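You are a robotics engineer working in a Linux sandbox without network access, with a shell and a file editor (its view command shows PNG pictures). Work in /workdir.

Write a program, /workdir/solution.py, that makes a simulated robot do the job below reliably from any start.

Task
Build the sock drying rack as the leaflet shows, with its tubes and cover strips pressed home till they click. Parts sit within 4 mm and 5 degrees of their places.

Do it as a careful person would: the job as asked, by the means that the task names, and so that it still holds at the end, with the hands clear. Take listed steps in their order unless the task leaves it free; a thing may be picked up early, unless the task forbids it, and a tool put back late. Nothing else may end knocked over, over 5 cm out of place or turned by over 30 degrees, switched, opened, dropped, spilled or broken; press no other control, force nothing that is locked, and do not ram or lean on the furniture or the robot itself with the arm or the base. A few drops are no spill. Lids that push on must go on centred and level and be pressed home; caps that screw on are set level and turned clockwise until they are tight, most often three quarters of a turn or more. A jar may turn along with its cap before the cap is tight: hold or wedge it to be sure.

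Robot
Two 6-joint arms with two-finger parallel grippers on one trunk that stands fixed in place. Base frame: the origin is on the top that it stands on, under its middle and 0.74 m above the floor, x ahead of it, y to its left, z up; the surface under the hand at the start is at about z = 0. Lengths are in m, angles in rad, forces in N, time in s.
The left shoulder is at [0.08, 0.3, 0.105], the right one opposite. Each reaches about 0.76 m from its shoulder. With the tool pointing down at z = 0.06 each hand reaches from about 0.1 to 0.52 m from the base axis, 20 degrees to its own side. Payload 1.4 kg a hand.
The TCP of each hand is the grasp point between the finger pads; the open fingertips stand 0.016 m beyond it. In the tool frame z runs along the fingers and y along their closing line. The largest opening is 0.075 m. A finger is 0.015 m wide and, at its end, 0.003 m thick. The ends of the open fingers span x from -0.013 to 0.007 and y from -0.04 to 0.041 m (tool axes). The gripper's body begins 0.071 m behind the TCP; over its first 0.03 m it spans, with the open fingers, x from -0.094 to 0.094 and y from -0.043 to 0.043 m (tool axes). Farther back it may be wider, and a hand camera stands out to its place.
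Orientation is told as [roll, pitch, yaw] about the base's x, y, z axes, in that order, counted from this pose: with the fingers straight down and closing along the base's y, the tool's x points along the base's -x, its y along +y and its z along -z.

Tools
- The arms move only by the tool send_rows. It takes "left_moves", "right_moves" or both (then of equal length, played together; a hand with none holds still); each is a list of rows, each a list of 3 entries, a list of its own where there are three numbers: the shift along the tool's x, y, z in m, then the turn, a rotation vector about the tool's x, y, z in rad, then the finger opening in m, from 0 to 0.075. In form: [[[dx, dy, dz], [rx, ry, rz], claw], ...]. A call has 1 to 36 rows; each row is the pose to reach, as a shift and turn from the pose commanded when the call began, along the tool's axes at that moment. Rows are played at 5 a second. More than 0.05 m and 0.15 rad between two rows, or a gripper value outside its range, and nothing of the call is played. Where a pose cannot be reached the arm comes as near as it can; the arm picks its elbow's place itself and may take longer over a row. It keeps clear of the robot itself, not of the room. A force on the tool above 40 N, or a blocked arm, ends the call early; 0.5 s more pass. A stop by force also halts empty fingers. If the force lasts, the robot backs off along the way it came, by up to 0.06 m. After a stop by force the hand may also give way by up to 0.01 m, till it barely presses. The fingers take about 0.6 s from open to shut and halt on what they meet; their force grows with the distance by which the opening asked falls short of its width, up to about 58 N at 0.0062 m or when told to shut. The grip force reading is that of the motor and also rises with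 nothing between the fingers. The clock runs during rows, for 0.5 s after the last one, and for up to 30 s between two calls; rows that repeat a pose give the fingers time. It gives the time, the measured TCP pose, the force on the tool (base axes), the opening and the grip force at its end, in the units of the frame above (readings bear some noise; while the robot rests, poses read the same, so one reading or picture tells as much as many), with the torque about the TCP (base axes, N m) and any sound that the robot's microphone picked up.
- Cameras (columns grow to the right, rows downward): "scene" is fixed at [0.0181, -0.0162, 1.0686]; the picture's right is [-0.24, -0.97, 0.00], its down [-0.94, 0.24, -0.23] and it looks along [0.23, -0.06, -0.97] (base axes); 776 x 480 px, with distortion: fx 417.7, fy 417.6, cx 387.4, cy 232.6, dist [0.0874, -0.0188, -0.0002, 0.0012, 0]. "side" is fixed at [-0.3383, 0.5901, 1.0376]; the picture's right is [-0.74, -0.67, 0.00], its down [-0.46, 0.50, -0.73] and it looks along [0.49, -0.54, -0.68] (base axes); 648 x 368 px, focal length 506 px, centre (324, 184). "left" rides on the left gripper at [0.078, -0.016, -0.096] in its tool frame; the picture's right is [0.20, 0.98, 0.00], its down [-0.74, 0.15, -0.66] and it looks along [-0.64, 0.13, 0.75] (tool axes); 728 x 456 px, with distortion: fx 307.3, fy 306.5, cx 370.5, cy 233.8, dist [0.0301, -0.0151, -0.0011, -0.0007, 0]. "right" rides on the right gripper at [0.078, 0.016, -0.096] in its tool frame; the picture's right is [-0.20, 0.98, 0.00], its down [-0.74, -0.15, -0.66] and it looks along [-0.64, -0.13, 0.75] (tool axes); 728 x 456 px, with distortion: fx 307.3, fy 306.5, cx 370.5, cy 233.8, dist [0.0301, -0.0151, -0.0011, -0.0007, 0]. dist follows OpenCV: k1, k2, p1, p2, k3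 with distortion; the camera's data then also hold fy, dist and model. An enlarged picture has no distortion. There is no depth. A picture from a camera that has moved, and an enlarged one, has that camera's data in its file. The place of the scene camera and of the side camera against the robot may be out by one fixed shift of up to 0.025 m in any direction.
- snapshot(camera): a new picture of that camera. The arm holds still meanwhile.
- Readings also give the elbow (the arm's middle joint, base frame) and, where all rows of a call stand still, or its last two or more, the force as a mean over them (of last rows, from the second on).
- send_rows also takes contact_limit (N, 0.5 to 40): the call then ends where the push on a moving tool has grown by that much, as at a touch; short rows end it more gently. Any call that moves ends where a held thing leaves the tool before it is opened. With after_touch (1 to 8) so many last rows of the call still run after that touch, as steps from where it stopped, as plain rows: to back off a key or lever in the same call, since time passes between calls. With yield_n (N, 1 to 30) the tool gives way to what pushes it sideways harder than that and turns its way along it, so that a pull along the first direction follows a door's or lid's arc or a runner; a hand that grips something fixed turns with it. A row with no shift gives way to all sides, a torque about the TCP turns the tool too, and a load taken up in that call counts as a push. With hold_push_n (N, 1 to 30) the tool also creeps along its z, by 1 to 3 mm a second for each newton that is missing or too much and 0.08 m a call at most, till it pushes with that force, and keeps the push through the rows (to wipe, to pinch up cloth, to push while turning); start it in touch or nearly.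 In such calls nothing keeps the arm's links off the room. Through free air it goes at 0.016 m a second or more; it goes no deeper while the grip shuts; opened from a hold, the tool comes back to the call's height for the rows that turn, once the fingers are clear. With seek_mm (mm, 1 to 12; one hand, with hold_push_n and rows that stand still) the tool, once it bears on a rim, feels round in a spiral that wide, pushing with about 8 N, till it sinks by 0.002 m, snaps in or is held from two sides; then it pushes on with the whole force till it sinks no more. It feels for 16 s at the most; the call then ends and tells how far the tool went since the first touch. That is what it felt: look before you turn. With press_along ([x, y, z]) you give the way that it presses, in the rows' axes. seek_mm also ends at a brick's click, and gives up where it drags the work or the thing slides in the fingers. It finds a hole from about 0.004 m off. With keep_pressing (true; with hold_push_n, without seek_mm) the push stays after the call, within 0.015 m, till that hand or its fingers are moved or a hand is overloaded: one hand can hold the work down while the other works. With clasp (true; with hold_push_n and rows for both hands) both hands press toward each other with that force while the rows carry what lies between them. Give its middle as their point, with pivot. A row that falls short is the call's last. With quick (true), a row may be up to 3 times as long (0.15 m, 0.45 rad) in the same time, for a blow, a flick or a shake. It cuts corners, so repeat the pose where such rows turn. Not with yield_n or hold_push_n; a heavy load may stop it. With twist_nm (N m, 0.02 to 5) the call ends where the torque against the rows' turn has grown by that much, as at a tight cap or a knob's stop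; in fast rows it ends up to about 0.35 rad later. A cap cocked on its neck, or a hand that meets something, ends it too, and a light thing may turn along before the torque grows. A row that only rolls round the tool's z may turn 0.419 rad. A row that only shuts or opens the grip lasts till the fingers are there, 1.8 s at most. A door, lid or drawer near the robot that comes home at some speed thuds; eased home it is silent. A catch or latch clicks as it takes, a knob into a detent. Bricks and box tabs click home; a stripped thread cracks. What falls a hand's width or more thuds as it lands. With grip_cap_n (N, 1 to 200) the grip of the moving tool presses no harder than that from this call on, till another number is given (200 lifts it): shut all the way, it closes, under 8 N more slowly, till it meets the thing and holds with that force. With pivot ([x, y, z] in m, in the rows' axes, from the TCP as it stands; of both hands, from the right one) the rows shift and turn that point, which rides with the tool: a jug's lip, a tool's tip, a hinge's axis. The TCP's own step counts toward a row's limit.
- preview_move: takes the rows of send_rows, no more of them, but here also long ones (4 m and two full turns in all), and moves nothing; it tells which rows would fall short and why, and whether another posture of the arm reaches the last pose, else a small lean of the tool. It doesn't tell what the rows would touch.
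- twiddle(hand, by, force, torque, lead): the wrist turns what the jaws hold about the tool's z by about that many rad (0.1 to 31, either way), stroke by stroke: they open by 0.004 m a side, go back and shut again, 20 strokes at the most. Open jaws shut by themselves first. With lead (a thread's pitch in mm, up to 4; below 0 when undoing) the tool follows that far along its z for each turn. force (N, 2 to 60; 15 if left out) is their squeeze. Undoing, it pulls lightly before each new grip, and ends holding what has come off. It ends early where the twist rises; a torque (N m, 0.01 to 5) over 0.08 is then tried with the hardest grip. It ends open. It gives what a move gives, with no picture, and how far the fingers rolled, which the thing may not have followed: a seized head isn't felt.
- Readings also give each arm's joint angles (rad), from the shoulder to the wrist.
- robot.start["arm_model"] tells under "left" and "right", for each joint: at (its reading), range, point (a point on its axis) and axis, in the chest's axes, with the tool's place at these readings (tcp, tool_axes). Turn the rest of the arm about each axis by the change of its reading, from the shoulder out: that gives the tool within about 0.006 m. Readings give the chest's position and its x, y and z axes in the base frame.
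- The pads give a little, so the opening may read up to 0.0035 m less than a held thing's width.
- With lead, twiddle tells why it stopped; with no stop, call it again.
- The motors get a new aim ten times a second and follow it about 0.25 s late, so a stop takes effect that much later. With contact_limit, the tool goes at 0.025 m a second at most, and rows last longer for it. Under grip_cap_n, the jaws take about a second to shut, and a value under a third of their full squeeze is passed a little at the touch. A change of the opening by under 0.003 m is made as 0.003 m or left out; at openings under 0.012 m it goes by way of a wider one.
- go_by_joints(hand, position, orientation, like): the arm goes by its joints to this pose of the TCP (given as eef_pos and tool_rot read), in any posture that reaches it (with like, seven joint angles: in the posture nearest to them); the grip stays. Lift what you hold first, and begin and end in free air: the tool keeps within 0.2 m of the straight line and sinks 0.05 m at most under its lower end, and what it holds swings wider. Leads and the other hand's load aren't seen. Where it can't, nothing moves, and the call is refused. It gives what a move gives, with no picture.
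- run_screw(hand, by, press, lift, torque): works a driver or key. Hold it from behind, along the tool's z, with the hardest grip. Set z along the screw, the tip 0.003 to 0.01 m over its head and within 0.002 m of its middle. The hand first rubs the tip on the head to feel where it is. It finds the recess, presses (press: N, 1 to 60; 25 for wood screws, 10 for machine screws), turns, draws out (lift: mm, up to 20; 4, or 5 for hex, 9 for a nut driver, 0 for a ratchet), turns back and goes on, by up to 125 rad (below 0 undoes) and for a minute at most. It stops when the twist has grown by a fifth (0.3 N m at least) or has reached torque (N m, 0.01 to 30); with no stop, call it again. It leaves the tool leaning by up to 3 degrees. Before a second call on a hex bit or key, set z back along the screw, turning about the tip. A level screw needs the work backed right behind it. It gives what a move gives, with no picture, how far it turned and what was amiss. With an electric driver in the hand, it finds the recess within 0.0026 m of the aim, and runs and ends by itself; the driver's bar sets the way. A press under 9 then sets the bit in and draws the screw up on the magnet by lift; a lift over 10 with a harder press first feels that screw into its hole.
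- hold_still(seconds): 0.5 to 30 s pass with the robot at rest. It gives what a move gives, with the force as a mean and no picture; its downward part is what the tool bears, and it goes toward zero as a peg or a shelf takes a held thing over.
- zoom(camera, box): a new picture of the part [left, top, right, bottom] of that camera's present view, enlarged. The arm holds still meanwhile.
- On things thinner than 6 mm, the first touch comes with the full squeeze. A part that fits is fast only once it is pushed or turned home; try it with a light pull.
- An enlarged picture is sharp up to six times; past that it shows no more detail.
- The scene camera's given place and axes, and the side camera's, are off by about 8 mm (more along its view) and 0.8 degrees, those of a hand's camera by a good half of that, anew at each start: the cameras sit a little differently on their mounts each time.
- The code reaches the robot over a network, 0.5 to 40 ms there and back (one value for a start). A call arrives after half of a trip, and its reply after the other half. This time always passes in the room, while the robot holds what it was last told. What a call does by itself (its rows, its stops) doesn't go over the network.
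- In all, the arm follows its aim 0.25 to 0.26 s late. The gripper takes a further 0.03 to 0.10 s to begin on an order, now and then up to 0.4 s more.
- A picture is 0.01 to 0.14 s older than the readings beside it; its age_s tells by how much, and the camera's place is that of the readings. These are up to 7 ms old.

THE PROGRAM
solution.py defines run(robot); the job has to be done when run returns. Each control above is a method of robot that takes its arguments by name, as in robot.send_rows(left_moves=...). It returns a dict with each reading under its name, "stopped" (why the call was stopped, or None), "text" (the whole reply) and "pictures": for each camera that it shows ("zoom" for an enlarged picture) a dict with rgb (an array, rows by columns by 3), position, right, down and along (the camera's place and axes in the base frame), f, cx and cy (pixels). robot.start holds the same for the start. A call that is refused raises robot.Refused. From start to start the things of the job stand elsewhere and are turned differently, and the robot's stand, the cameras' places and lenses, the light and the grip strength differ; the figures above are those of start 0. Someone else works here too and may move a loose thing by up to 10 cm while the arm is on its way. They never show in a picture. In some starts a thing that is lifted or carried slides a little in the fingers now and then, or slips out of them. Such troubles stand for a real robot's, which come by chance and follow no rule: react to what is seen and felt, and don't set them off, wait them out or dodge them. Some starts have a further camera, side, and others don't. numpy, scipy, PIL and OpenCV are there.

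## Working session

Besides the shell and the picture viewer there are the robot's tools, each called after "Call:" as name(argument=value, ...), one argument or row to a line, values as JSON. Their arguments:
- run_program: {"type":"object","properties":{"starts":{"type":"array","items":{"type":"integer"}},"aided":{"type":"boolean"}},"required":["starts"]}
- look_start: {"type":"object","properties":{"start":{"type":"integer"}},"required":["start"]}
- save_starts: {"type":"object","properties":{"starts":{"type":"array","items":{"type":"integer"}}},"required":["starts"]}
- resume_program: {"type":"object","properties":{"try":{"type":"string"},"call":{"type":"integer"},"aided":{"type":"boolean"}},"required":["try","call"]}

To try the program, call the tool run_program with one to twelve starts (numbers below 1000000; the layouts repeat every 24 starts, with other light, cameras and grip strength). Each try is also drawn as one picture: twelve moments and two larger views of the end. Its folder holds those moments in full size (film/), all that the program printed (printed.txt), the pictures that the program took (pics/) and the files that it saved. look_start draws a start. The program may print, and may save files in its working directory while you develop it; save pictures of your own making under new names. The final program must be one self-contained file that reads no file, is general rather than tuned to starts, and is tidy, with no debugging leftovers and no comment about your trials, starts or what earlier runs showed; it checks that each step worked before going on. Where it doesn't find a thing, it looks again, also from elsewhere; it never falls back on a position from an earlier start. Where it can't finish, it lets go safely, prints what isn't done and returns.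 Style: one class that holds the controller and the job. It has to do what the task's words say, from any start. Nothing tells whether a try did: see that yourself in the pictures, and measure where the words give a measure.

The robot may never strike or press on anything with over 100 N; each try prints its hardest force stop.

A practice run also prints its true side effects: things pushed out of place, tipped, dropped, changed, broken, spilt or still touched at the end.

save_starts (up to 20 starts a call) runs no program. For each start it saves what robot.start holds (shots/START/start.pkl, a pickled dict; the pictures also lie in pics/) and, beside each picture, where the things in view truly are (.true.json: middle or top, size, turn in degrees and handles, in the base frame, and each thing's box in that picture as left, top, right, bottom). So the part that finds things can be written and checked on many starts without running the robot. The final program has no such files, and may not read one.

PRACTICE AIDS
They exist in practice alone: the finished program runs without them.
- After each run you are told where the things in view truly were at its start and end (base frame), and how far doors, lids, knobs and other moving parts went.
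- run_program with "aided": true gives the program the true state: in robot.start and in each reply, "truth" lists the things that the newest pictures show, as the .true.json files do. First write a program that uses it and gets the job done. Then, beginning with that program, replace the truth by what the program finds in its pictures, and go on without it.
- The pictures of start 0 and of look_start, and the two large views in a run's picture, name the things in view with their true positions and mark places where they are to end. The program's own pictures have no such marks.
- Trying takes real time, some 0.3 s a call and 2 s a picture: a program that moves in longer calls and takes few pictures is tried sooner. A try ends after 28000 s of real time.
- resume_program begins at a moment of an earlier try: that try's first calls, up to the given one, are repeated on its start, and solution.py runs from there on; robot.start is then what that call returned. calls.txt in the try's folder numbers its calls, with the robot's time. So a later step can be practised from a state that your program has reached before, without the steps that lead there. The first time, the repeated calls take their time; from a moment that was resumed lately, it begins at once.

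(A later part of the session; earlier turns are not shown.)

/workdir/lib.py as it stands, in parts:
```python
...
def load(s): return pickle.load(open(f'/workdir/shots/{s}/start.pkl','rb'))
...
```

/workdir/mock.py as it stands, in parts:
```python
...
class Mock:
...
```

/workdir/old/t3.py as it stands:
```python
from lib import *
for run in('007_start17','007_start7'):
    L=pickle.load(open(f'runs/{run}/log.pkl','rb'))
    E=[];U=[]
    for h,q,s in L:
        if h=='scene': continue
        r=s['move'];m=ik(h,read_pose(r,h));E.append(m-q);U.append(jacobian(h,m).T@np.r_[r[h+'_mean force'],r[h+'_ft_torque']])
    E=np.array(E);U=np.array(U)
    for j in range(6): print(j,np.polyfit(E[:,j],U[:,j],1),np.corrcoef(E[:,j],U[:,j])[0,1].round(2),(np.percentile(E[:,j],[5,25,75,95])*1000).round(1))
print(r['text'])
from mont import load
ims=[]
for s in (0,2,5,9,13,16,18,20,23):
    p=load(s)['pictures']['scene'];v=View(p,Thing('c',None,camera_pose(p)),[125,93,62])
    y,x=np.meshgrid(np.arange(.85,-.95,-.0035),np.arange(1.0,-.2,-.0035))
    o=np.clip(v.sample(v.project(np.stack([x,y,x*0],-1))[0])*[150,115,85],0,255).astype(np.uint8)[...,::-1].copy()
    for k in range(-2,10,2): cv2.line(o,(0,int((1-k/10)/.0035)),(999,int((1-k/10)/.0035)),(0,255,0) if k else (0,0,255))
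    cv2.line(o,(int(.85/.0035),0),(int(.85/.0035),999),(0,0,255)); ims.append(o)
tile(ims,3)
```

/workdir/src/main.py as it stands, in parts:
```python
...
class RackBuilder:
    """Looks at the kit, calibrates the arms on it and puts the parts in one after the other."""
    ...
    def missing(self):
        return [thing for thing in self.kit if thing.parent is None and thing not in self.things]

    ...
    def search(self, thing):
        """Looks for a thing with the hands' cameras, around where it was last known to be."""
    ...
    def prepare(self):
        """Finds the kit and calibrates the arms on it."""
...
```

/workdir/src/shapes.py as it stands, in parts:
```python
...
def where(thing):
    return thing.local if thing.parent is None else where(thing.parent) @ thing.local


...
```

View /workdir/v/a.png

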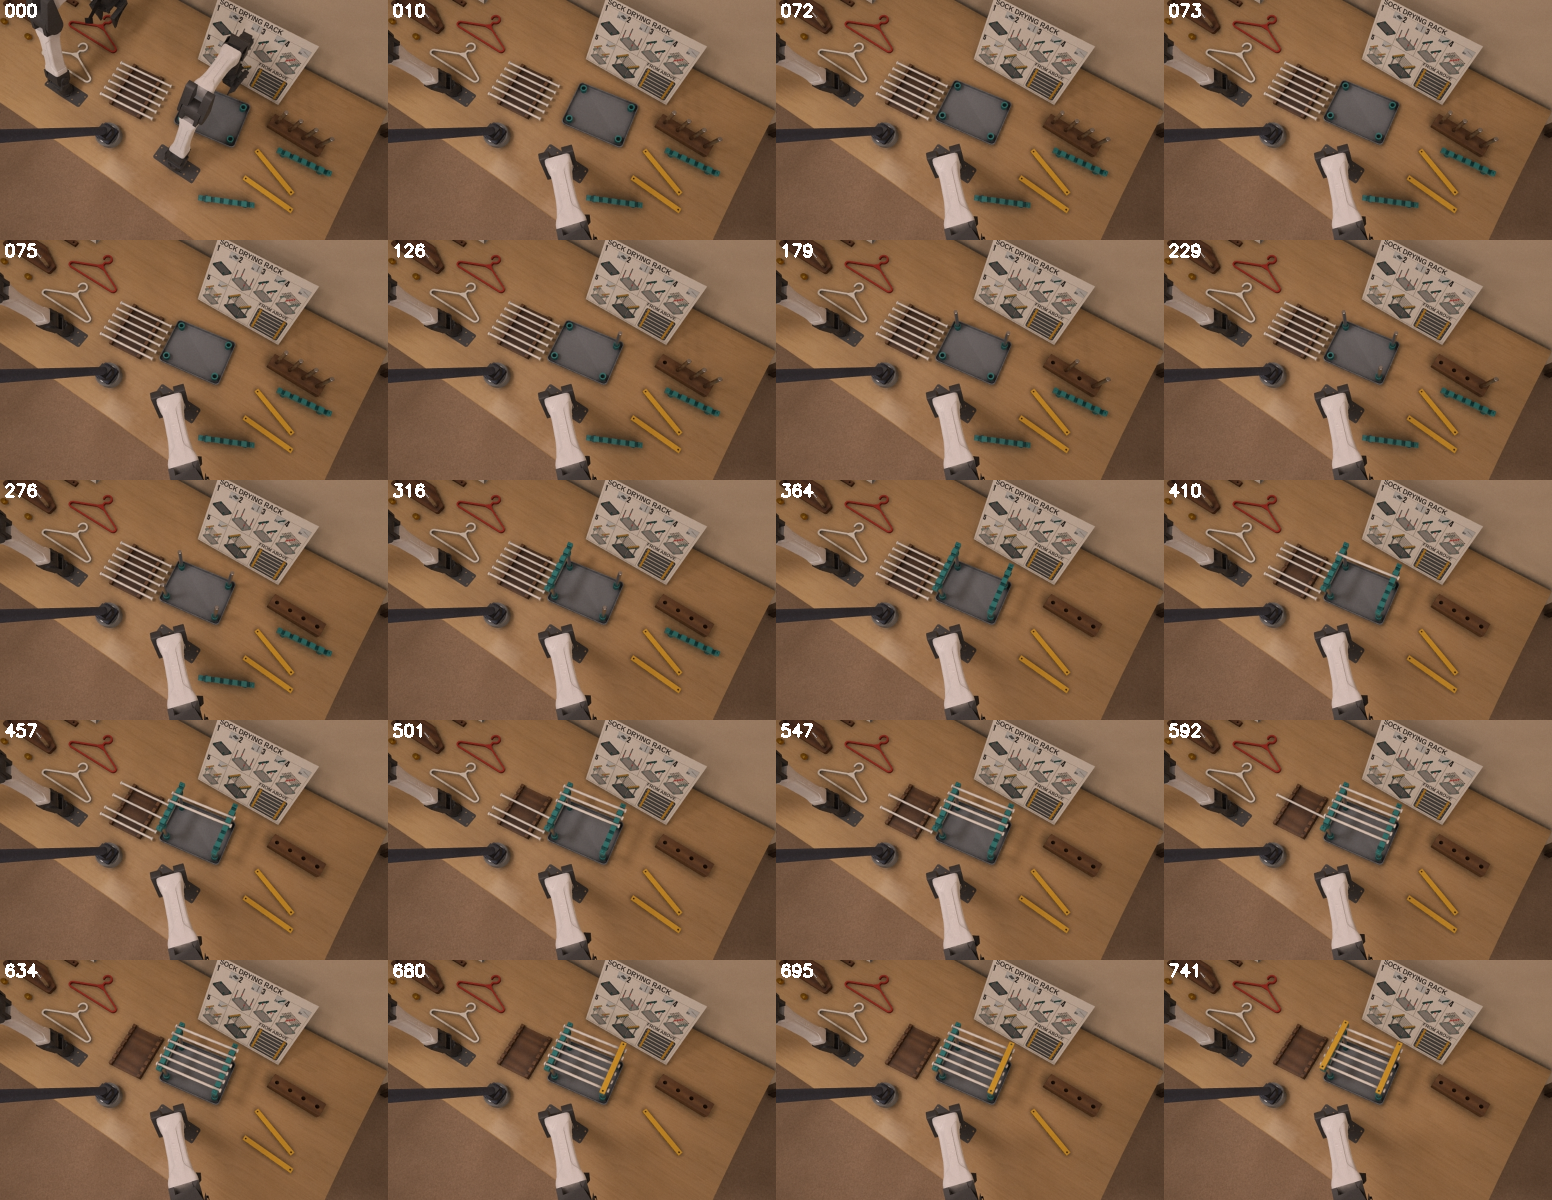

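View /workdir/v/b.png

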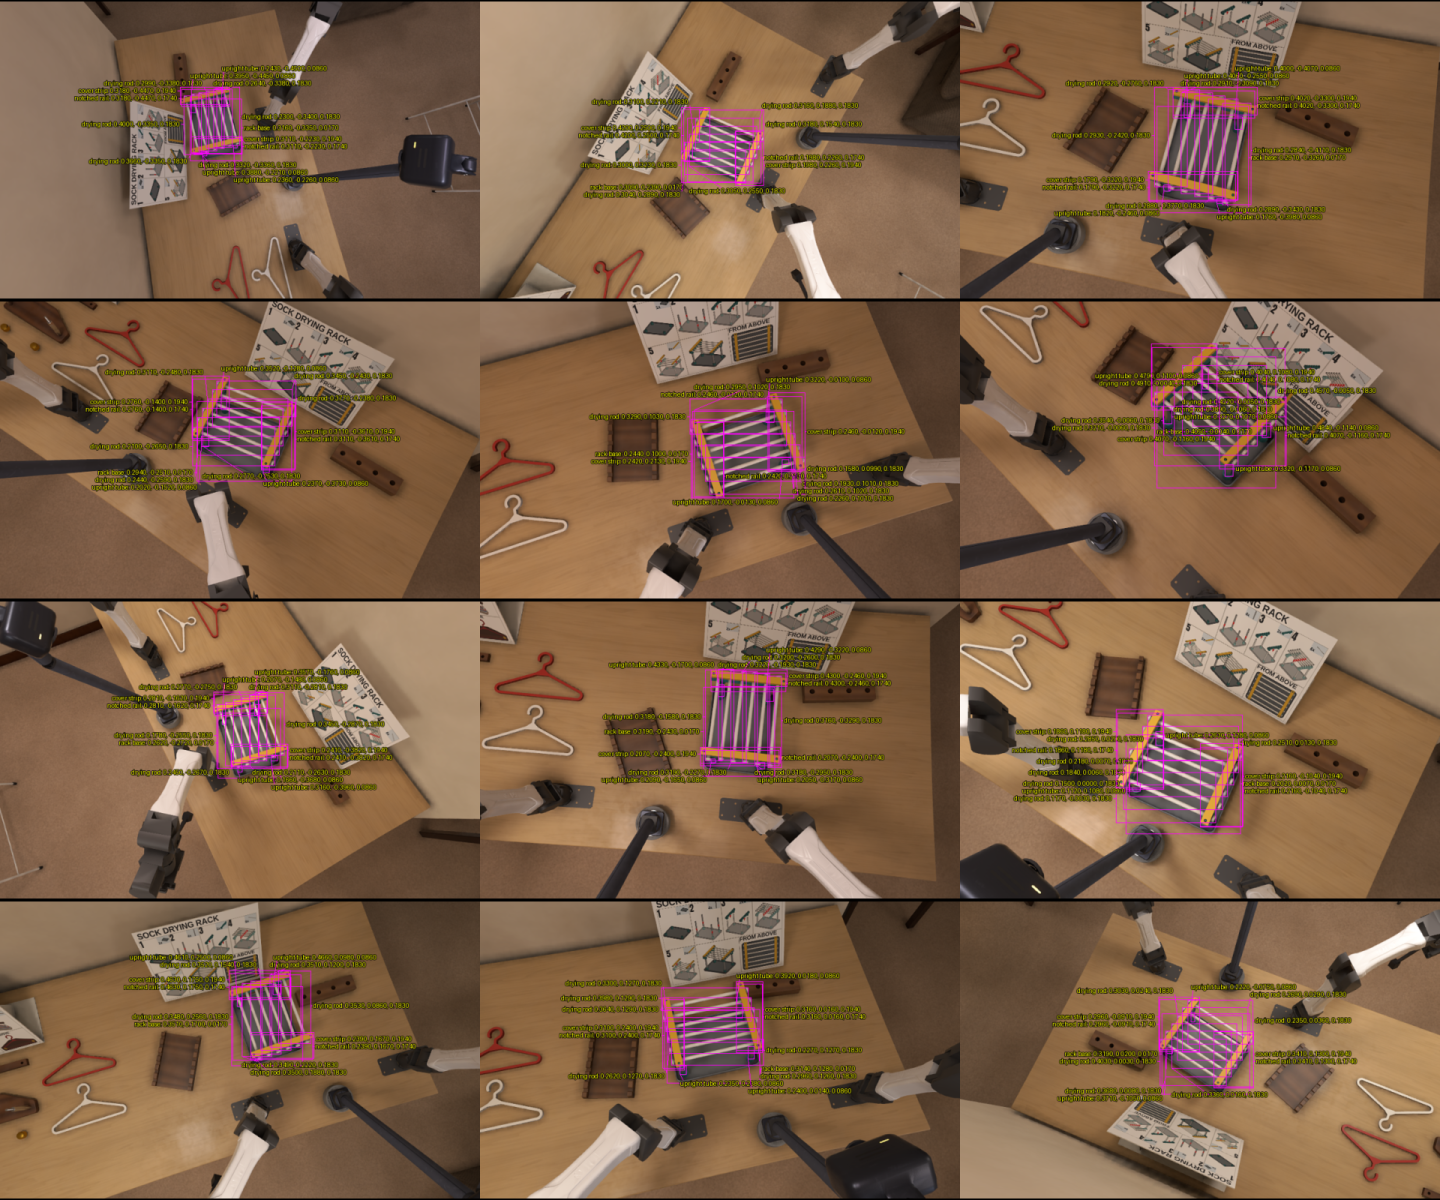

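```bash
cd /workdir && ls runs/032_start447/pics | sort -n | head -70 | tr '\n' ' '; ls runs/032_start447/film; python3 - <<'E'
import cv2,glob,json,numpy as np,os
fs=[f for f in sorted(glob.glob('/workdir/runs/032_start447/pics/*.png')) if ('left' in f or 'right' in f) and int(f.split('/')[-1].split('_')[0])<73]
ims=[]
for f in fs:
    j=f[:-4]+'.json'
    if os.path.exists(j): d=json.load(open(j));print(f[-14:],{k:d[k] for k in d if k in('position','along')})
    im=cv2.resize(cv2.imread(f),None,fx=.5,fy=.5,interpolation=cv2.INTER_AREA);cv2.putText(im,f.split('/')[-1][:-4],(4,16),0,.55,(255,255,255),2);ims.append(im)
ims+=[ims[0]*0]*(-len(ims)%4)
cv2.imwrite('/workdir/v/a.png',np.vstack([np.hstack(ims[i:i+4]) for i in range(0,len(ims),4)]))
E
cat resume.sh; cat src/dev.py
```

```text
000_left.json 000_left.png 000_right.json 000_right.png 000_scene.json 000_scene.png 000_side.json 000_side.png 010_scene.json 010_scene.png 011_zoom.json 011_zoom.png 012_zoom.json 012_zoom.png 013_zoom.json 013_zoom.png 014_zoom.json 014_zoom.png 015_zoom.json 015_zoom.png 016_zoom.json 016_zoom.png 017_zoom.json 017_zoom.png 018_zoom.json 018_zoom.png 020_zoom.json 020_zoom.png 026_left.json 026_left.png 027_left.json 027_left.png 030_left.json 030_left.png 031_left.json 031_left.png 035_left.json 035_left.png 036_left.json 036_left.png 039_left.json 039_left.png 043_left.json 043_left.png 050_right.json 050_right.png 051_right.json 051_right.png 054_right.json 054_right.png 055_right.json 055_right.png 058_right.json 058_right.png 059_right.json 059_right.png 063_right.json 063_right.png 068_right.json 068_right.png 072_scene.json 072_scene.png 073_scene.json 073_scene.png 074_zoom.json 074_zoom.png 075_scene.json 075_scene.png 076_zoom.json 076_zoom.png 00_0s.png
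01_47s.png
02_103s.png
03_197s.png
04_312s.png
05_482s.png
06_628s.png
07_738s.png
08_877s.png
09_1154s.png
10_1292s.png
11_1407s.png
s/000_left.png {'position': [0.3214, 0.2775, 0.2121], 'along': [0.6411, 0.1235, -0.7575]}
/000_right.png {'position': [0.3228, -0.2791, 0.2171], 'along': [0.641, -0.1101, -0.7596]}
s/026_left.png {'position': [0.2216, 0.0129, 0.2347], 'along': [-0.0567, -0.9854, -0.1606]}
s/027_left.png {'position': [0.2216, 0.0129, 0.2347], 'along': [-0.0568, -0.9854, -0.1606]}
s/030_left.png {'position': [0.181, -0.1733, 0.2506], 'along': [0.4565, -0.2917, -0.8406]}
s/031_left.png {'position': [0.181, -0.1733, 0.2506], 'along': [0.4564, -0.2914, -0.8407]}
s/035_left.png {'position': [0.3928, -0.1753, 0.1756], 'along': [-0.7172, -0.6468, -0.2593]}
s/036_left.png {'position': [0.3928, -0.1754, 0.1756], 'along': [-0.7173, -0.6467, -0.2593]}
s/039_left.png {'position': [0.1875, 0.0388, 0.1821], 'along': [0.7648, -0.5778, -0.2851]}
s/043_left.png {'position': [0.3002, 0.0041, 0.3173], 'along': [-0.3547, -0.4193, -0.8357]}
/050_right.png {'position': [0.148, -0.4568, 0.256], 'along': [0.4061, -0.8258, -0.3913]}
/051_right.png {'position': [0.148, -0.4568, 0.256], 'along': [0.4061, -0.8258, -0.3912]}
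/054_right.png {'position': [0.1281, -0.1553, 0.1774], 'along': [0.7174, -0.5753, -0.393]}
/055_right.png {'position': [0.1281, -0.1553, 0.1774], 'along': [0.7172, -0.5756, -0.3929]}
/058_right.png {'position': [-0.0652, -0.7446, 0.1995], 'along': [0.8967, -0.3434, -0.2792]}
/059_right.png {'position': [-0.0652, -0.7447, 0.1996], 'along': [0.8968, -0.3432, -0.2791]}
/063_right.png {'position': [0.1855, -0.4417, 0.2864], 'along': [-0.2128, -0.1905, -0.9584]}
/068_right.png {'position': [0.1531, -0.4744, 0.3929], 'along': [0.6411, -0.1549, -0.7516]}
#!/bin/bash
# resume.sh RUN START CALL [extra] : builds a dev solution that goes on from the saved state
cd /workdir; python3 -c "
import zlib,base64
print('import zlib,base64\nRESUME=zlib.decompress(base64.b64decode(%r))'%base64.b64encode(zlib.compress(open('runs/%03d_start$2/st/$3.pkl'%$1,'rb').read())));print('DEV.calls=$3;SERIALS=itertools.count(1000)')" > exp/state.py; ./mk.sh dev exp/state.py $4

# ======== dev only
import sys,pickle,time,traceback,os
np.set_printoptions(precision=1,suppress=True,linewidth=170)
DEV=SimpleNamespace(times={},truth=[],n=0,b=None,t=0,calls=0,t0=time.time(),out=open('log.txt','w',buffering=1))
def say(*a): print(f'[{DEV.calls} {DEV.t:.0f}s]',*a,file=DEV.out)
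NAMES={'rack base':('base',.017),'notched rail':('rail',.0235),'cover strip':('strip',.005),'drying rod':('rod',0),'upright tube':('tube',.08),'tube holder':('holder',.016)}
def mid(t): return apply(where(t),[0,0,dict(NAMES.values()).get(t.kind,0)])
def versus(t):
    c=[x for x in DEV.truth if NAMES.get(x['name'],'?')[0]==t.kind]
    if not c: return f'{t.kind}@{mid(t)*1000}'
    x=min(c,key=lambda x:np.linalg.norm(x['centre']-mid(t)))
    return f"{t.kind} true {np.array(x['centre'])*1000} tilt {x['tilt']} est-true {(mid(t)-x['centre'])*1000}"
class Spy:
    def __init__(s,r): s.r=r;s.start=r.start;s.Refused=r.Refused
    def __getattr__(s,n):
        def f(**k):
            t=time.time();r=getattr(s.r,n)(**k);e=DEV.times.setdefault(n+k.get('camera',''),[0,0]);e[0]+=1;e[1]+=time.time()-t;DEV.calls+=1;DEV.t=r.get('time',DEV.t)
            if r.get('truth') and r.get('pictures'):
                DEV.truth=r['truth']+([x for x in DEV.truth if all(x['name']!=y['name'] or np.abs(np.subtract(x['centre'],y['centre'])).max()>.003 for y in r['truth'])] if n=='zoom' else [])
            if r.get('pictures'): os.makedirs('rp',exist_ok=True);pickle.dump((n,k,[{a:b for a,b in p.items() if a!='rgb'} for p in r['pictures'].values()][0],r.get('truth')),open(f'rp/{DEV.calls}.pkl','wb'))
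            extra=[l for l in r['text'].split('\n') if l and not l.startswith(('time','left_','right_','chest','taken','left joints allow','right joints allow','stops so far'))]
            if r.get('stopped'): say('STOPPED',r['stopped'])
            if extra and n not in('zoom',): say('TEXT',n,extra)
            return r
        return f
_fit=fit_edges
def fit_edges(views,things,free,occ,rounds=9):
    before=[t.local for t in free];F=_fit(views,things,free,occ,rounds);DEV.n+=1
    os.makedirs('fits',exist_ok=True);tile([draw(F,v) for v in views],min(2,len(views)),f'fits/{DEV.n:03d}.jpg')
    sup={}
    for g in F.groups: sup.setdefault((g.view.camera,),None) if 0 else None
    kinds=sorted({t.kind for t in things})
    say(f'  fit {DEV.n}',' | '.join(c.kind+': '+' '.join('%s %.2f/%d'%(k,*s) for k in kinds for s in[support(F,[t for t in things if t.kind==k],c)] if s[1]) for c in {id(v.camera):v.camera for v in views}.values()))
    if len(free)<5: say('     ',*[f'{t.kind} {twist(inv(b)@t.local)*1000}' for t,b in zip(free,before)])
    return F
def wrap(name,after=None,before=None):
    f=getattr(RackBuilder,name)
    def g(self,*a,**k):
        if before: before(self,*a,**k)
        r=f(self,*a,**k)
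        if after: after(self,r,*a,**k)
        return r
    setattr(RackBuilder,name,g)
def dpose(A,B): return np.r_[B[:3,3]-A[:3,3],twist(B@inv(A))[3:]]*1000
wrap('survey',lambda s,r:[say(versus(t)) for DEV.truth in[s.robot.start.get('truth',[])] for t in s.things] if not s.arms[0].sightings else 0)
wrap('calibrate',lambda s,r,a:say('errors',a.hand,len(a.sightings),a.errors*1000))
wrap('settle',lambda s,r,a,q,*k,**kw:say('settle',dpose(link_frames(q)[6],link_frames(a.q)[6])))
DEV.trail=[]
DEV.joints=open('joints.txt','w',buffering=1)
def played(s,r,a,*k,**kw):
    DEV.trail.append(where(a.tool)[:3,3]);names=[f.name for f in traceback.extract_stack() if f.name not in('g','played')][-3:]
    print(DEV.calls,a.hand,'/'.join(names),a.load.kind if a.load else '-',*np.r_[DEV.q0,a.command-a.sag,a.sag+np.zeros(6),a.q].round(4).tolist(),file=DEV.joints)
wrap('play',played,lambda s,a,*k,**kw:setattr(DEV,'q0',a.q))
wrap('draw_out',lambda s,r,*a:r or say('!! STUCK'))
wrap('glide',lambda s,r,a,T,*k,**kw:say('glide',dpose(T,where(a.tool)),'F',r[a.hand+'_ft_force'],'gap',a.gap,*(['trail',*[(p-T[:3,3])@T[:3,:3]*1000 for p in DEV.trail]] if kw else [])),lambda *a,**k:DEV.trail.clear())
wrap('press',lambda s,r,a,T,p,f:say('press',f,dpose(T,where(a.tool)),'F',r.get(a.hand+'_mean force')))
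_hits=agreement
def agreement(F,t):
    r=_hits(F,t);say('  hits',r);return r
wrap('look',lambda s,r,a,loose=(),*k,**kw:[say('   ',versus(t)) for t in [*loose,a.load] if t and t.shape])
_mis=misplacement
def misplacement(p,T):
    r=_mis(p,T);f=sys._getframe(1).f_code.co_name
    if f!='inspect' or abs(r).max()>.0015: say('misplaced',f,p.kind,r.ravel()*1000)
    return r
_align=align
def align(v,t,m,*a,**k):
    b=m.local;r=_align(v,t,m,*a,**k);d=twist(inv(b)@m.local)*1000
    if r: say('  ALIGN',m.kind,t[0].kind,d)
    return r
wrap('insert',lambda s,r,*a:say('inserted' if r else '!! MISS'))
wrap('post_watcher',lambda s,r,a,t:say('watcher',s.other(a).watching,where(s.other(a).camera)[:3,3]*1000,s.other(a).q))
wrap('pick',before=lambda s,a,p,g:say('==== PICK',a.hand,p.kind,mid(p)*1000,'grasp',g[:3,3]*1000,np.degrees(np.arctan2(g[0,2],-g[2,2])).round()))
wrap('place',lambda s,r,a,t:say('==== PLACED' if s.part.seat else '==== LAID',s.part.kind,apply(inv(where(t)),mid(s.part))*1000),lambda s,a,t:say('==== PLACE',s.part.kind,t.local[:3,3]*1000,where(t)[:3,3]*1000))
wrap('best_turn',lambda s,r,a,p,T,g:say('turn',np.degrees(Rotation.from_matrix(r[:3,:3]).as_euler('xyz')),'q',(posture(a,where(T)@r@g)*100).round(),'guard',guard_clearance(a,posture(a,where(T)@r@g)[None])*1000))
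wrap('opening_for',lambda s,r,a,p,T:r>HANDLING[p.kind].opening+.001 and say('!! wide',round(r*1000)))
wrap('put_back',before=lambda s,a:say('!! PUTBACK'))
wrap('lose',before=lambda s,t:say('!! LOSE',t.kind,mid(t)*1000))
wrap('try_out',lambda s,r,t,*a:say('  try',t.kind,round(r[0],2),mid(t)*1000))
wrap('locate',lambda s,r,t,c:say('locate',t.kind,bool(r),versus(t)))
def keep(s,r):
    for t in s.of_kind(s.part.kind): t.seat and say('   ',versus(t))
    dump(s,f'st/{DEV.calls}.pkl')
wrap('inspect',keep)
wrap('recover',before=lambda s,a:a is s.arms[0] and say('!! TROUBLE',traceback.format_exc().strip().split('\n')[-1],'IN',[f.name for f in traceback.extract_tb(sys.exc_info()[2]) if f.name!='g']))
wrap('press_with_fingertips',before=lambda s,t:say('==== PRESS'))
def dump(s,name,extra=None):
    cams=[s.scene]+[a.camera for a in s.arms]+[SimpleNamespace(view=s.outset)]*bool(s.outset);rgb=[c.view.rgb for c in cams]
    for c in cams: c.view.rgb=None
    os.makedirs(name.split('/')[0],exist_ok=True);pickle.dump({**{k:v for k,v in vars(s).items() if k not in('robot','troubles')},'extra':extra},open(name,'wb'))
    for c,x in zip(cams,rgb): c.view.rgb=x
wrap('look',before=lambda s,a,loose=(),subject=None,sliding=None:dump(s,f'lk/{DEV.calls}.pkl',(a,loose,subject,sliding)))
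_run=run;RESUME=None
def run(robot):
    try:
        if RESUME:
            b=RackBuilder.__new__(RackBuilder);vars(b).update(pickle.loads(RESUME));b.robot=Spy(robot);b.troubles=RuntimeError,ValueError,robot.Refused
            for a in b.arms: a.sag=0;a.in_step=False
            b.outset=b.snapshot(b.scene);b.assemble()
        else: _run(Spy(robot))
    except Exception: say(traceback.format_exc());print(traceback.format_exc()[-600:])
    print('real',round(time.time()-DEV.t0),'cpu',round(time.process_time()),{k:(a,round(b)) for k,(a,b) in DEV.times.items()})
```

View /workdir/v/a.png

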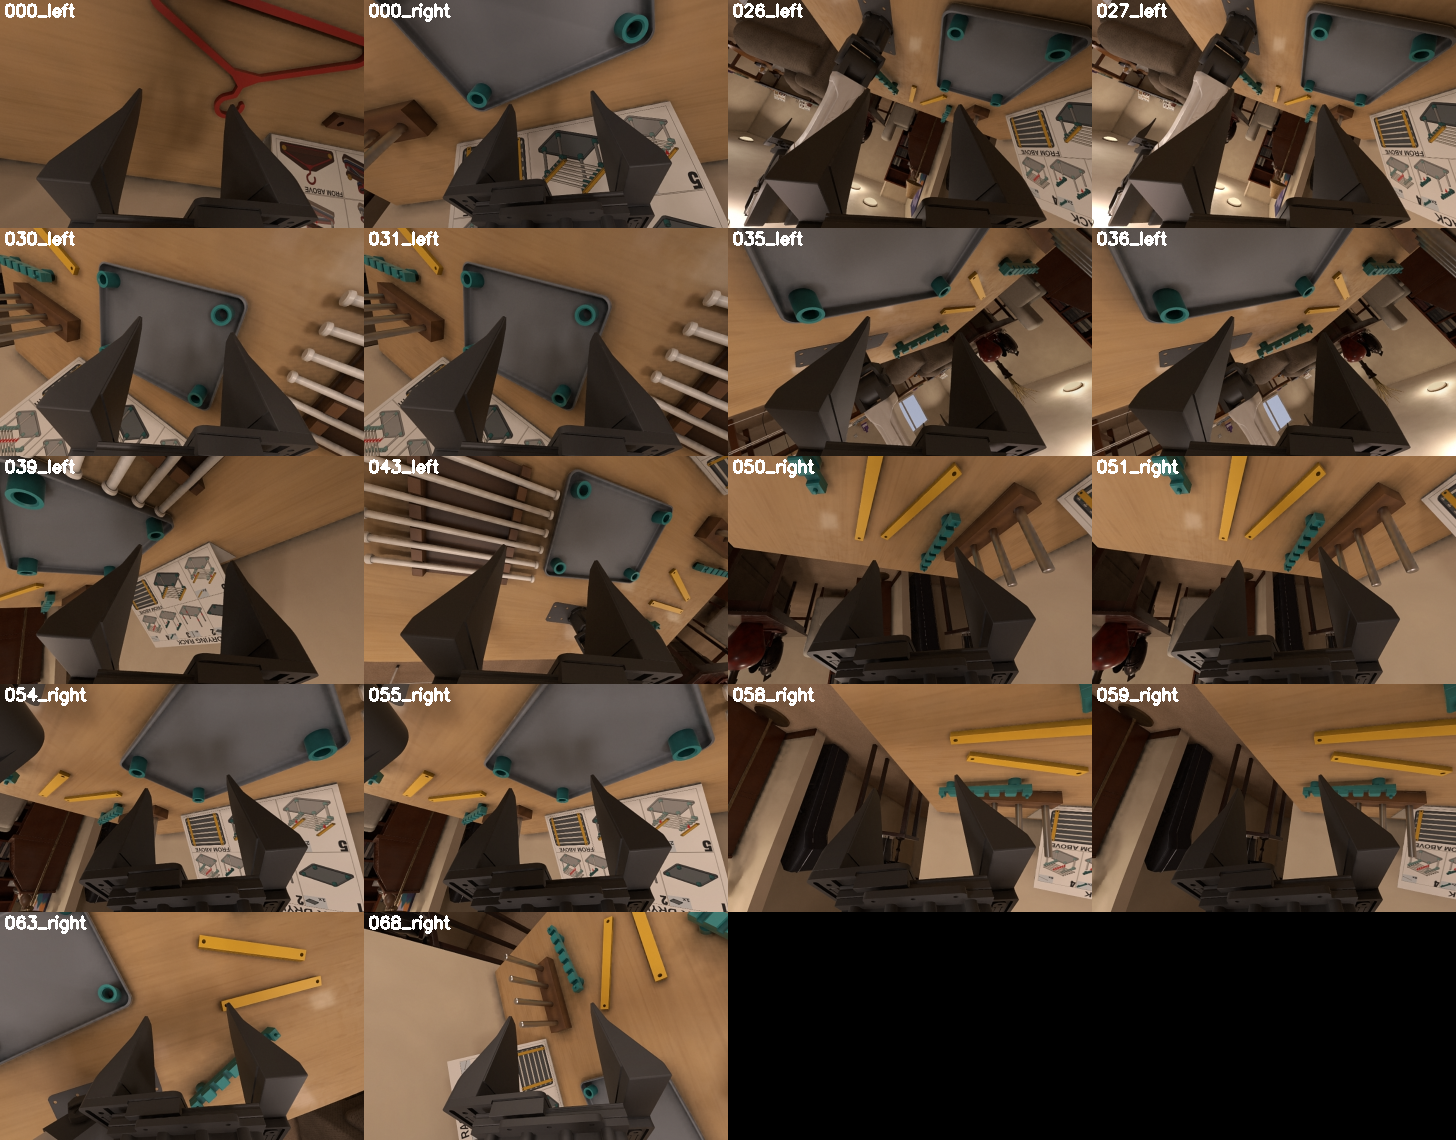

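```bash
cd /workdir; python3 - <<'E'
import glob,numpy as np
for d in sorted(glob.glob('/workdir/runs/03[12]_start*')):
    n=sorted(int(f.split('/')[-1].split('_')[0]) for f in glob.glob(d+'/pics/*scene.png'))
    print(d[-3:],*np.diff(n))
E
```

```text
432 10 15 6 47 1 2 56 92 3 6 6 38 2 63 42 42 45 42 45 43 41 44 44 53 15 50 14
433 10 58 1 49 55 52 48 43 47 37 38 41 39 43 36 44 15 47 12
434 10 59 1 58 45 48 44 51 44 46 42 42 39 44 44 45 15 39 13
435 10 62 1 61 48 56 46 47 45 49 50 53 39 47 32 50 15 50 16
436 10 61 1 57 53 48 46 17 2 33 2 60 49 50 41 41 46 42 37 10 49 15 18 2 57 14
437 10 63 1 52 45 49 42 48 44 42 45 45 42 45 41 8 48 14 49 15
438 10 59 1 55 50 50 42 47 42 42 44 44 48 43 49 44 12 56 15
439 10 60 1 52 54 47 55 43 52 43 38 47 45 42 37 48 16 43 13
440 10 57 1 56 48 46 18 2 84 39 51 41 43 43 37 43 43 49 14 43 15
441 10 59 1 51 52 51 43 39 42 43 40 45 38 39 54 38 15 10 3 61 16
442 10 57 1 91 43 48 41 44 40 45 43 48 55 49 47 60 13 44 14
443 10 14 4 46 1 52 45 53 41 41 41 41 40 39 42 44 46 46 14 43 15
444 10 54 1 53 44 54 51 10 47 46 45 47 41 43 44 40 46 12 44 14
445 10 59 1 49 49 49 52 39 18 2 65 37 38 37 36 41 37 38 16 46 16
446 10 59 1 46 48 47 40 48 42 45 48 46 43 41 44 36 11 46 19
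447 10 62 1 2 51 53 50 47 40 48 46 47 44 46 45 42 46 15 46 14
448 10 56 1 51 47 46 53 47 14 3 79 40 41 40 39 41 44 49 15 52 16
449 10 59 1 51 49 55 45 57 16 2 43 2 65 38 54 37 42 42 46 38 46 14 46 16
450 10 59 1 51 52 51 47 45 43 45 49 44 50 45 49 45 15 55 13
451 10 60 1 46 53 48 41 38 46 49 55 42 45 48 40 39 14 42 16
452 10 58 1 54 49 45 46 13 3 51 46 42 44 37 38 38 37 40 46 15 37 40 14
453 10 58 1 52 49 49 54 39 44 48 44 45 37 39 41 79 17 48 14
454 10 15 7 49 1 2 7 7 65 2 6 6 47 2 6 6 45 2 6 7 49 2 6 7 43 2 6 6 41 2 6 6 49 2 6 6 47 2 6 7 42 2 6 6 43 2 6 6 38 2 6 6 48 2 6 6 62 15 14 3 52 50 12
455 10 63 1 47 48 44 43 42 46 50 39 45 42 39 39 8 44 14 47 16
```

```bash
cd /workdir && python3 - <<'E'
import cv2,glob,numpy as np
ims=[]
for r,s,idx in ((32,454,(1,2,3,-8)),(31,432,(1,2,3,8))):
    fs=sorted(glob.glob(f'/workdir/runs/0{r}_start{s}/pics/*scene.png'),key=lambda f:int(f.split('/')[-1].split('_')[0]))
    for i in idx:
        im=cv2.resize(cv2.imread(fs[i]),(776,480));cv2.putText(im,f'{s} '+fs[i].split('/')[-1][:-4],(4,16),0,.55,(255,255,255),2);ims.append(im)
cv2.imwrite('/workdir/v/a.png',np.vstack([np.hstack(ims[i:i+2]) for i in range(0,len(ims),2)]))
E
ls runs/032_start454/pics | grep png | sort -n | tail -75 | tr '\n' ' '
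```

```text
867_zoom.png 869_right.png 870_zoom.png 871_zoom.png 875_right.png 876_zoom.png 877_zoom.png 881_right.png 882_zoom.png 883_zoom.png 888_scene.png 889_zoom.png 892_left.png 893_zoom.png 903_scene.png 904_zoom.png 909_left.png 910_zoom.png 917_scene.png 918_zoom.png 919_zoom.png 920_scene.png 921_zoom.png 922_zoom.png 923_zoom.png 924_zoom.png 925_zoom.png 926_zoom.png 927_zoom.png 928_zoom.png 929_zoom.png 930_zoom.png 931_zoom.png 936_right.png 937_zoom.png 948_right.png 949_zoom.png 950_zoom.png 952_right.png 953_zoom.png 954_zoom.png 958_right.png 959_zoom.png 960_zoom.png 964_right.png 965_zoom.png 966_zoom.png 972_scene.png 973_zoom.png 978_left.png 979_zoom.png 989_left.png 990_zoom.png 991_zoom.png 993_left.png 994_zoom.png 995_zoom.png 997_left.png 998_zoom.png 999_zoom.png 1001_left.png 1002_zoom.png 1003_zoom.png 1007_left.png 1008_zoom.png 1009_zoom.png 1013_left.png 1014_zoom.png 1015_zoom.png 1022_scene.png 1023_zoom.png 1025_left.png 1026_zoom.png 1034_scene.png 1035_zoom.png 
```

View /workdir/v/a.png

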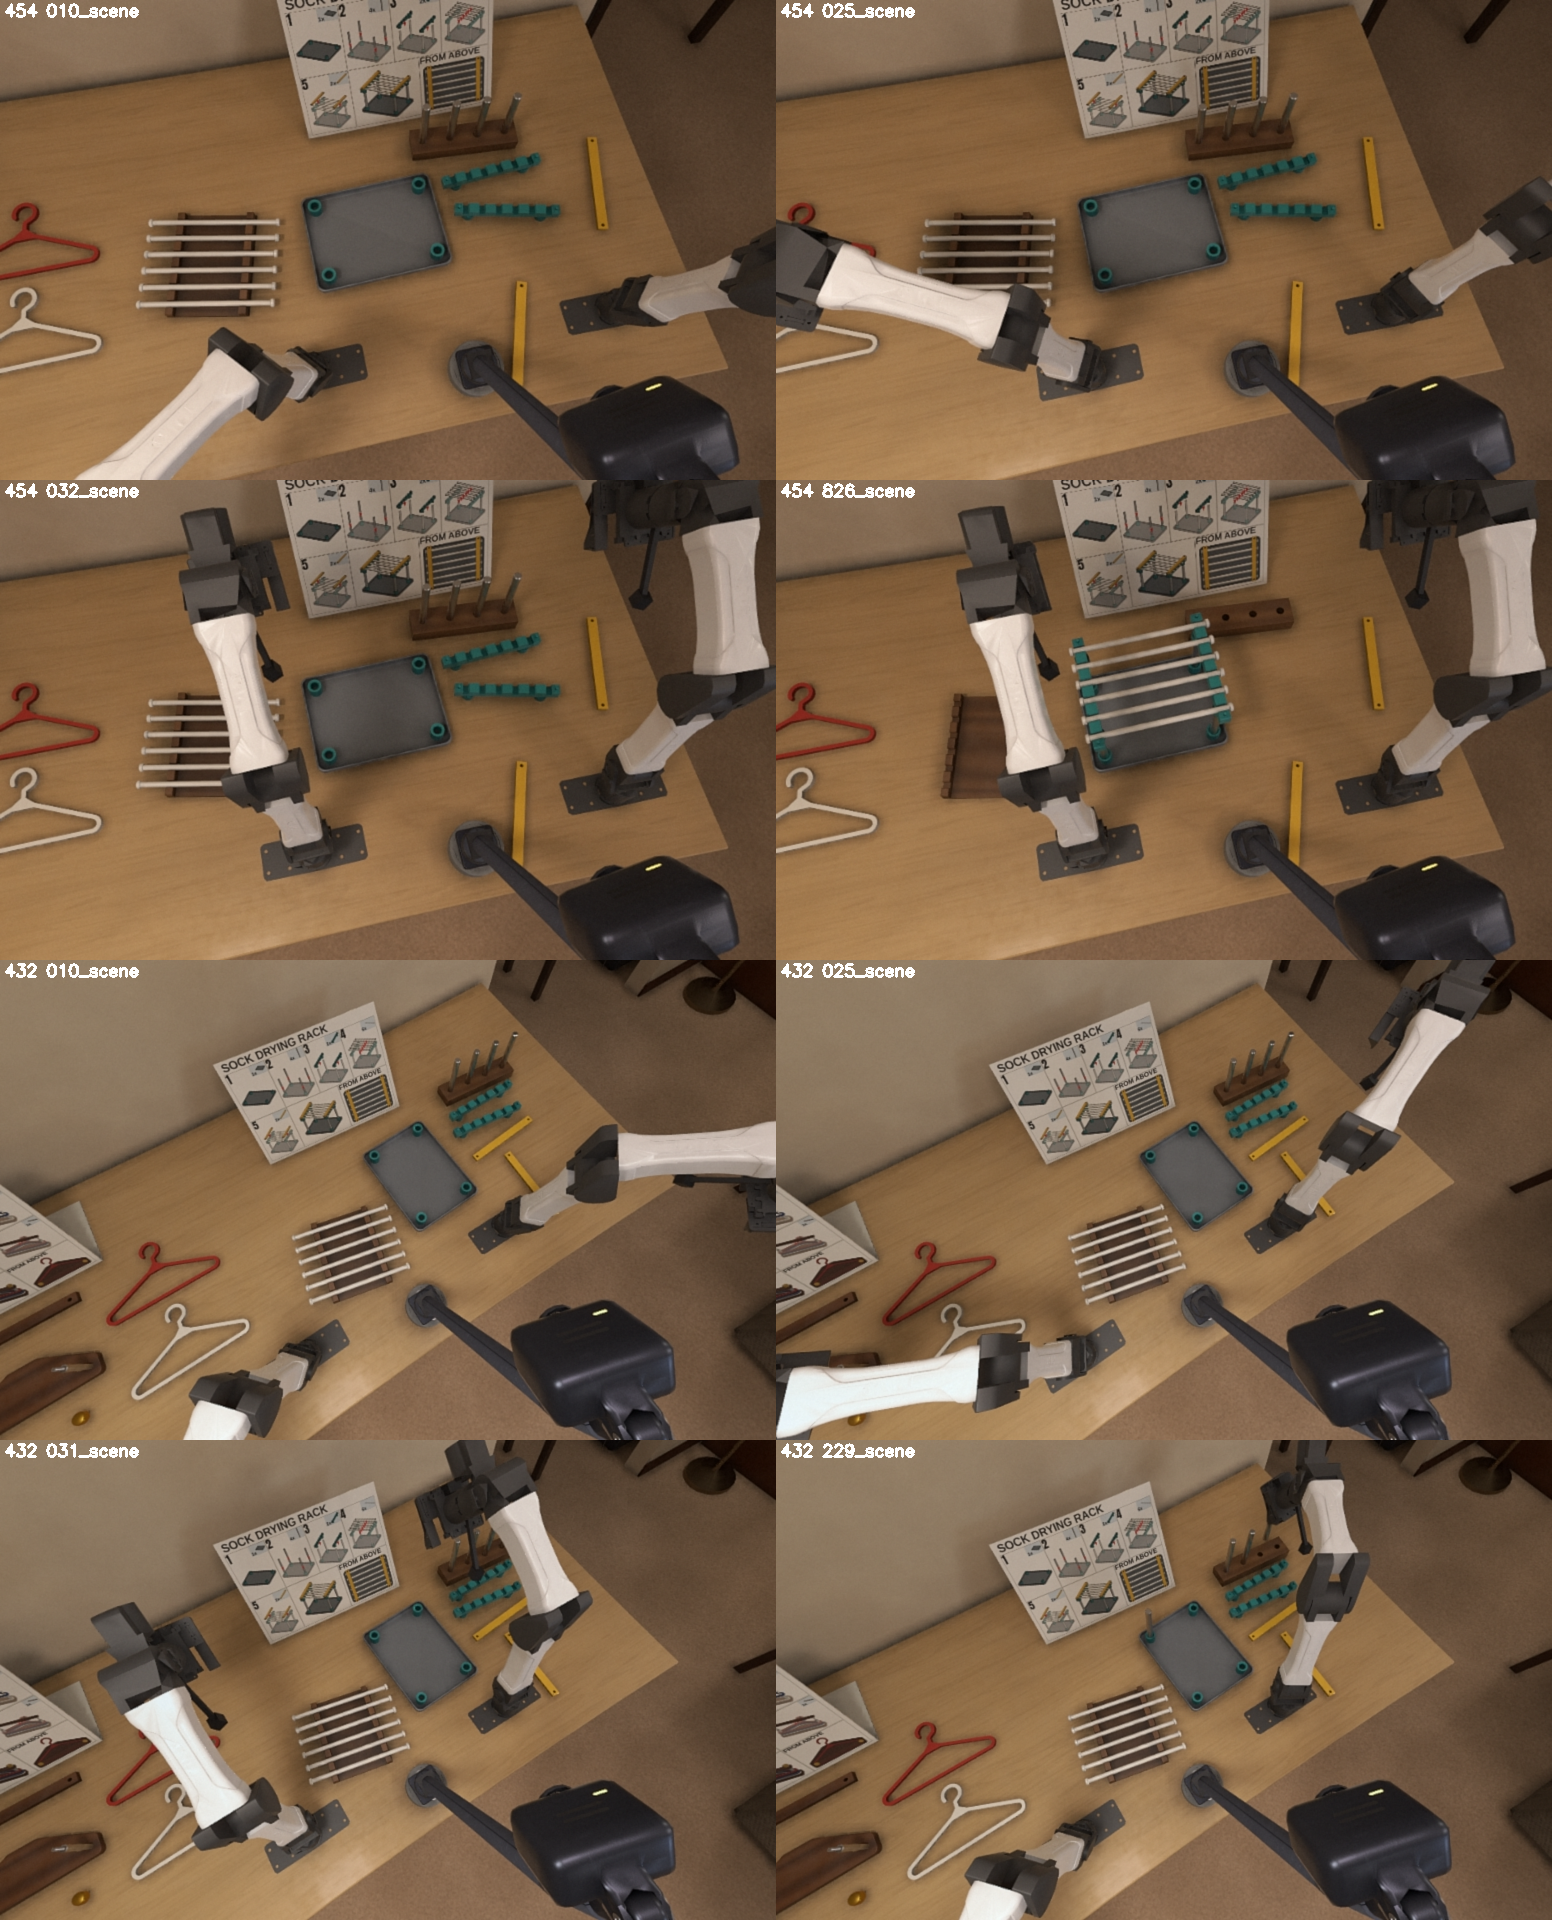

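```bash
cd /workdir && cat > t50.py <<'E'
# t50.py S.. : the strip nearest the robot counts as too vague from above; how many hand-camera looks find it?
from mock import *
import lib
for s in map(int,sys.argv[1:]):
    m=Mock(s,[]);lib.leaflet_pose=lambda *a:m.W[-1].local
    true=min((t for t in m.W if t.kind=='strip'),key=lambda t:where(t)[0,3]);p=where(true)[:3,3]
    cov=lib.__dict__.setdefault('_cov',lib.covariance_of)
    lib.covariance_of=lambda f,t:cov(f,t)+(t.kind=='strip' and f.views[0].camera.kind=='scene' and np.linalg.norm(where(t)[:3,3]-p)<.04)*1e-5
    b=RackBuilder(m);b.prepare();miss=b.missing();n=[0];loc=b.locate
    def counted(t,c): n[0]+=1;return loc(t,c)
    b.locate=counted
    for t in miss:
        for k in range(4):
            try: b.search(t);break
            except RuntimeError as e: pass
    print(s,(p[:2]*1000).round(),'missing',len(miss),'looks',n[0],'found',not b.missing(),[round(float(np.linalg.norm(where(t)[:3,3]-p))*1000,1) for t in miss],flush=True)
E
(timeout 570 python3 t50.py 0 2 4 6 8 10 12 14 16 18 20 22 > /tmp/a.txt 2>&1 & timeout 570 python3 t50.py 1 3 5 7 9 11 13 15 17 19 21 23 > /tmp/b.txt 2>&1; wait); sort -n /tmp/a.txt /tmp/b.txt | tail -40
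```

```text
0 [ 118. -434.] missing 0 looks 0 found True []
1 [137. -57.] missing 1 looks 1 found True [0.7]
2 [  80. -153.] missing 1 looks 1 found True [2.2]
3 [ 145. -523.] missing 1 looks 1 found True [72.7]
4 [ 78. -41.] missing 1 looks 1 found True [0.5]
5 [ 133. -495.] missing 1 looks 1 found True [1.1]
6 [ 141. -274.] missing 1 looks 1 found True [1.2]
7 [120. -42.] missing 1 looks 1 found True [0.9]
8 [ 86. -34.] missing 1 looks 1 found True [0.9]
9 [ 155. -335.] missing 1 looks 1 found True [1.7]
10 [ 123. -619.] missing 1 looks 3 found True [2.1]
11 [  99. -535.] missing 1 looks 7 found True [1.1]
12 [  31. -512.] missing 1 looks 16 found False [512.9]
13 [193. -76.] missing 1 looks 1 found True [0.6]
14 [ 187. -670.] missing 1 looks 1 found True [2.0]
15 [ 159. -667.] missing 1 looks 1 found True [1.9]
16 [  73. -149.] missing 1 looks 1 found True [0.4]
17 [ 161. -180.] missing 1 looks 1 found True [2.1]
18 [ 112. -688.] missing 1 looks 1 found True [1.9]
19 [ 109. -493.] missing 1 looks 1 found True [1.5]
20 [ 154. -315.] missing 1 looks 1 found True [0.6]
21 [88.  2.] missing 1 looks 1 found True [1.8]
22 [  46. -104.] missing 1 looks 1 found True [1.5]
23 [ 161. -230.] missing 1 looks 1 found True [1.8]
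```

```bash
cd /workdir && cmp solution.py old/final_031.py && echo "solution.py is the tested final" ; diff -rq src old/src_031; grep -n "def try_out" -A 62 src/main.py
```

```text
solution.py is the tested final
268:    def try_out(self, thing, camera, free):
269-        """Fits a thing to a close-up of its guessed place; tells how well that bears it out, and gives the view."""
270-        group = self.group_of(thing)
271-        view = self.close_up(camera, group, 0.035)
272-        eye = where(camera)[:3, 3]
273-        align([view], group, thing, self.occluders(), 3, **doubt_of_guess(thing))
274-        if thing.astray and not thing.parent:
275-            fit_edges([view], group, free, self.occluders() + group)
276-            rest_on(thing, self.things + [self.room], eye)
277-        fit = fit_edges([view], group, free, self.occluders() + group, 12)
278-        share, count = support(fit, group)
279-        vague = not thing.astray and camera not in free and np.diag(covariance_of(fit, thing))[:2].max() > 1e-6
280-        core = core_of(thing)
281-        known = np.isfinite(cast(self.of_kind(thing.kind), eye, core)[0]).mean() > 0.6
282-        in_body = thing.astray and distance_to(obstacles_of([self.body]), core[None], 0)[0] < 0.001
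283-        misses = sum(np.linalg.norm(core.mean(0) - spot) < 0.015 for spot in self.in_vain)
284-        share = min(share, LEAST_SHARE + (share - LEAST_SHARE) / 2 ** misses)
285-        return 0 if count < 40 or vague or known or in_body else share, view
286-
287-    def locate(self, thing, camera):
288-        """Looks for a thing with a camera, and returns the close-up that shows it."""
289-        group, results = self.group_of(thing), []
290-        free = group + [camera] * (not self.things)
291-        unfitted = poses_of(free)
292-        for place in self.guesses(thing, camera.view):
293-            self.set_down(thing, place)
294-            for part in group:
295-                part.play = play_of(part, 3, 1.5) if part is thing else play_of(part, 0.5, 0.3)
296-            share, view = self.try_out(thing, camera, free)
297-            results.append((share, view, poses_of(free)))
298-            restore(unfitted)
299-            if share > 0.8 and not thing.astray:
300-                break
301-        _, view, poses = max(results + [(LEAST_SHARE, None, unfitted)], key=lambda result: result[0])
302-        restore(poses)
303-        self.things += group * bool(view)
304-        return view
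305-
306-    def missing(self):
307-        return [thing for thing in self.kit if thing.parent is None and thing not in self.things]
308-
309-    def survey(self):
310-        """Looks from above for all things whose place is unknown, with the arms out of the way in one way after
311-        the other. The first time, this also corrects the scene camera's pose."""
312-        for yaw in PARKING_YAWS:
313-            if not self.missing():
314-                break
315-            self.park_both(yaw)
316-            self.snapshot(self.scene)
317-            views = [view for thing in self.missing() for view in [self.locate(thing, self.scene)] if view]
318-            if self.of_kind("base") and not self.of_kind("leaflet"):
319-                fit_edges(views, self.things, self.things + [self.scene], self.occluders(), 12)
320-                self.things.append(make_thing("leaflet", leaflet_pose(self.scene.view, where(self.base)[:3, 3])))
321-
322-    def search(self, thing):
323-        """Looks for a thing with the hands' cameras, around where it was last known to be."""
324-        for arm in [arm for arm in self.arms if not arm.load] * 2:
325-            spots = np.clip(self.rng.normal(where(thing)[:3, 3], 0.15, (12, 3)), (0.15, -0.6, 0), (0.6, 0.6, 0))
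326-            postures = self.viewpoints(arm, WATCHING, spots, 6, 0.9)
327-            if len(postures):
328-                self.park(self.other(arm))
329-                self.travel(arm, postures[link_frames(postures)[:, 6, 2, 3].argmax()])
330-                self.look(arm)
```

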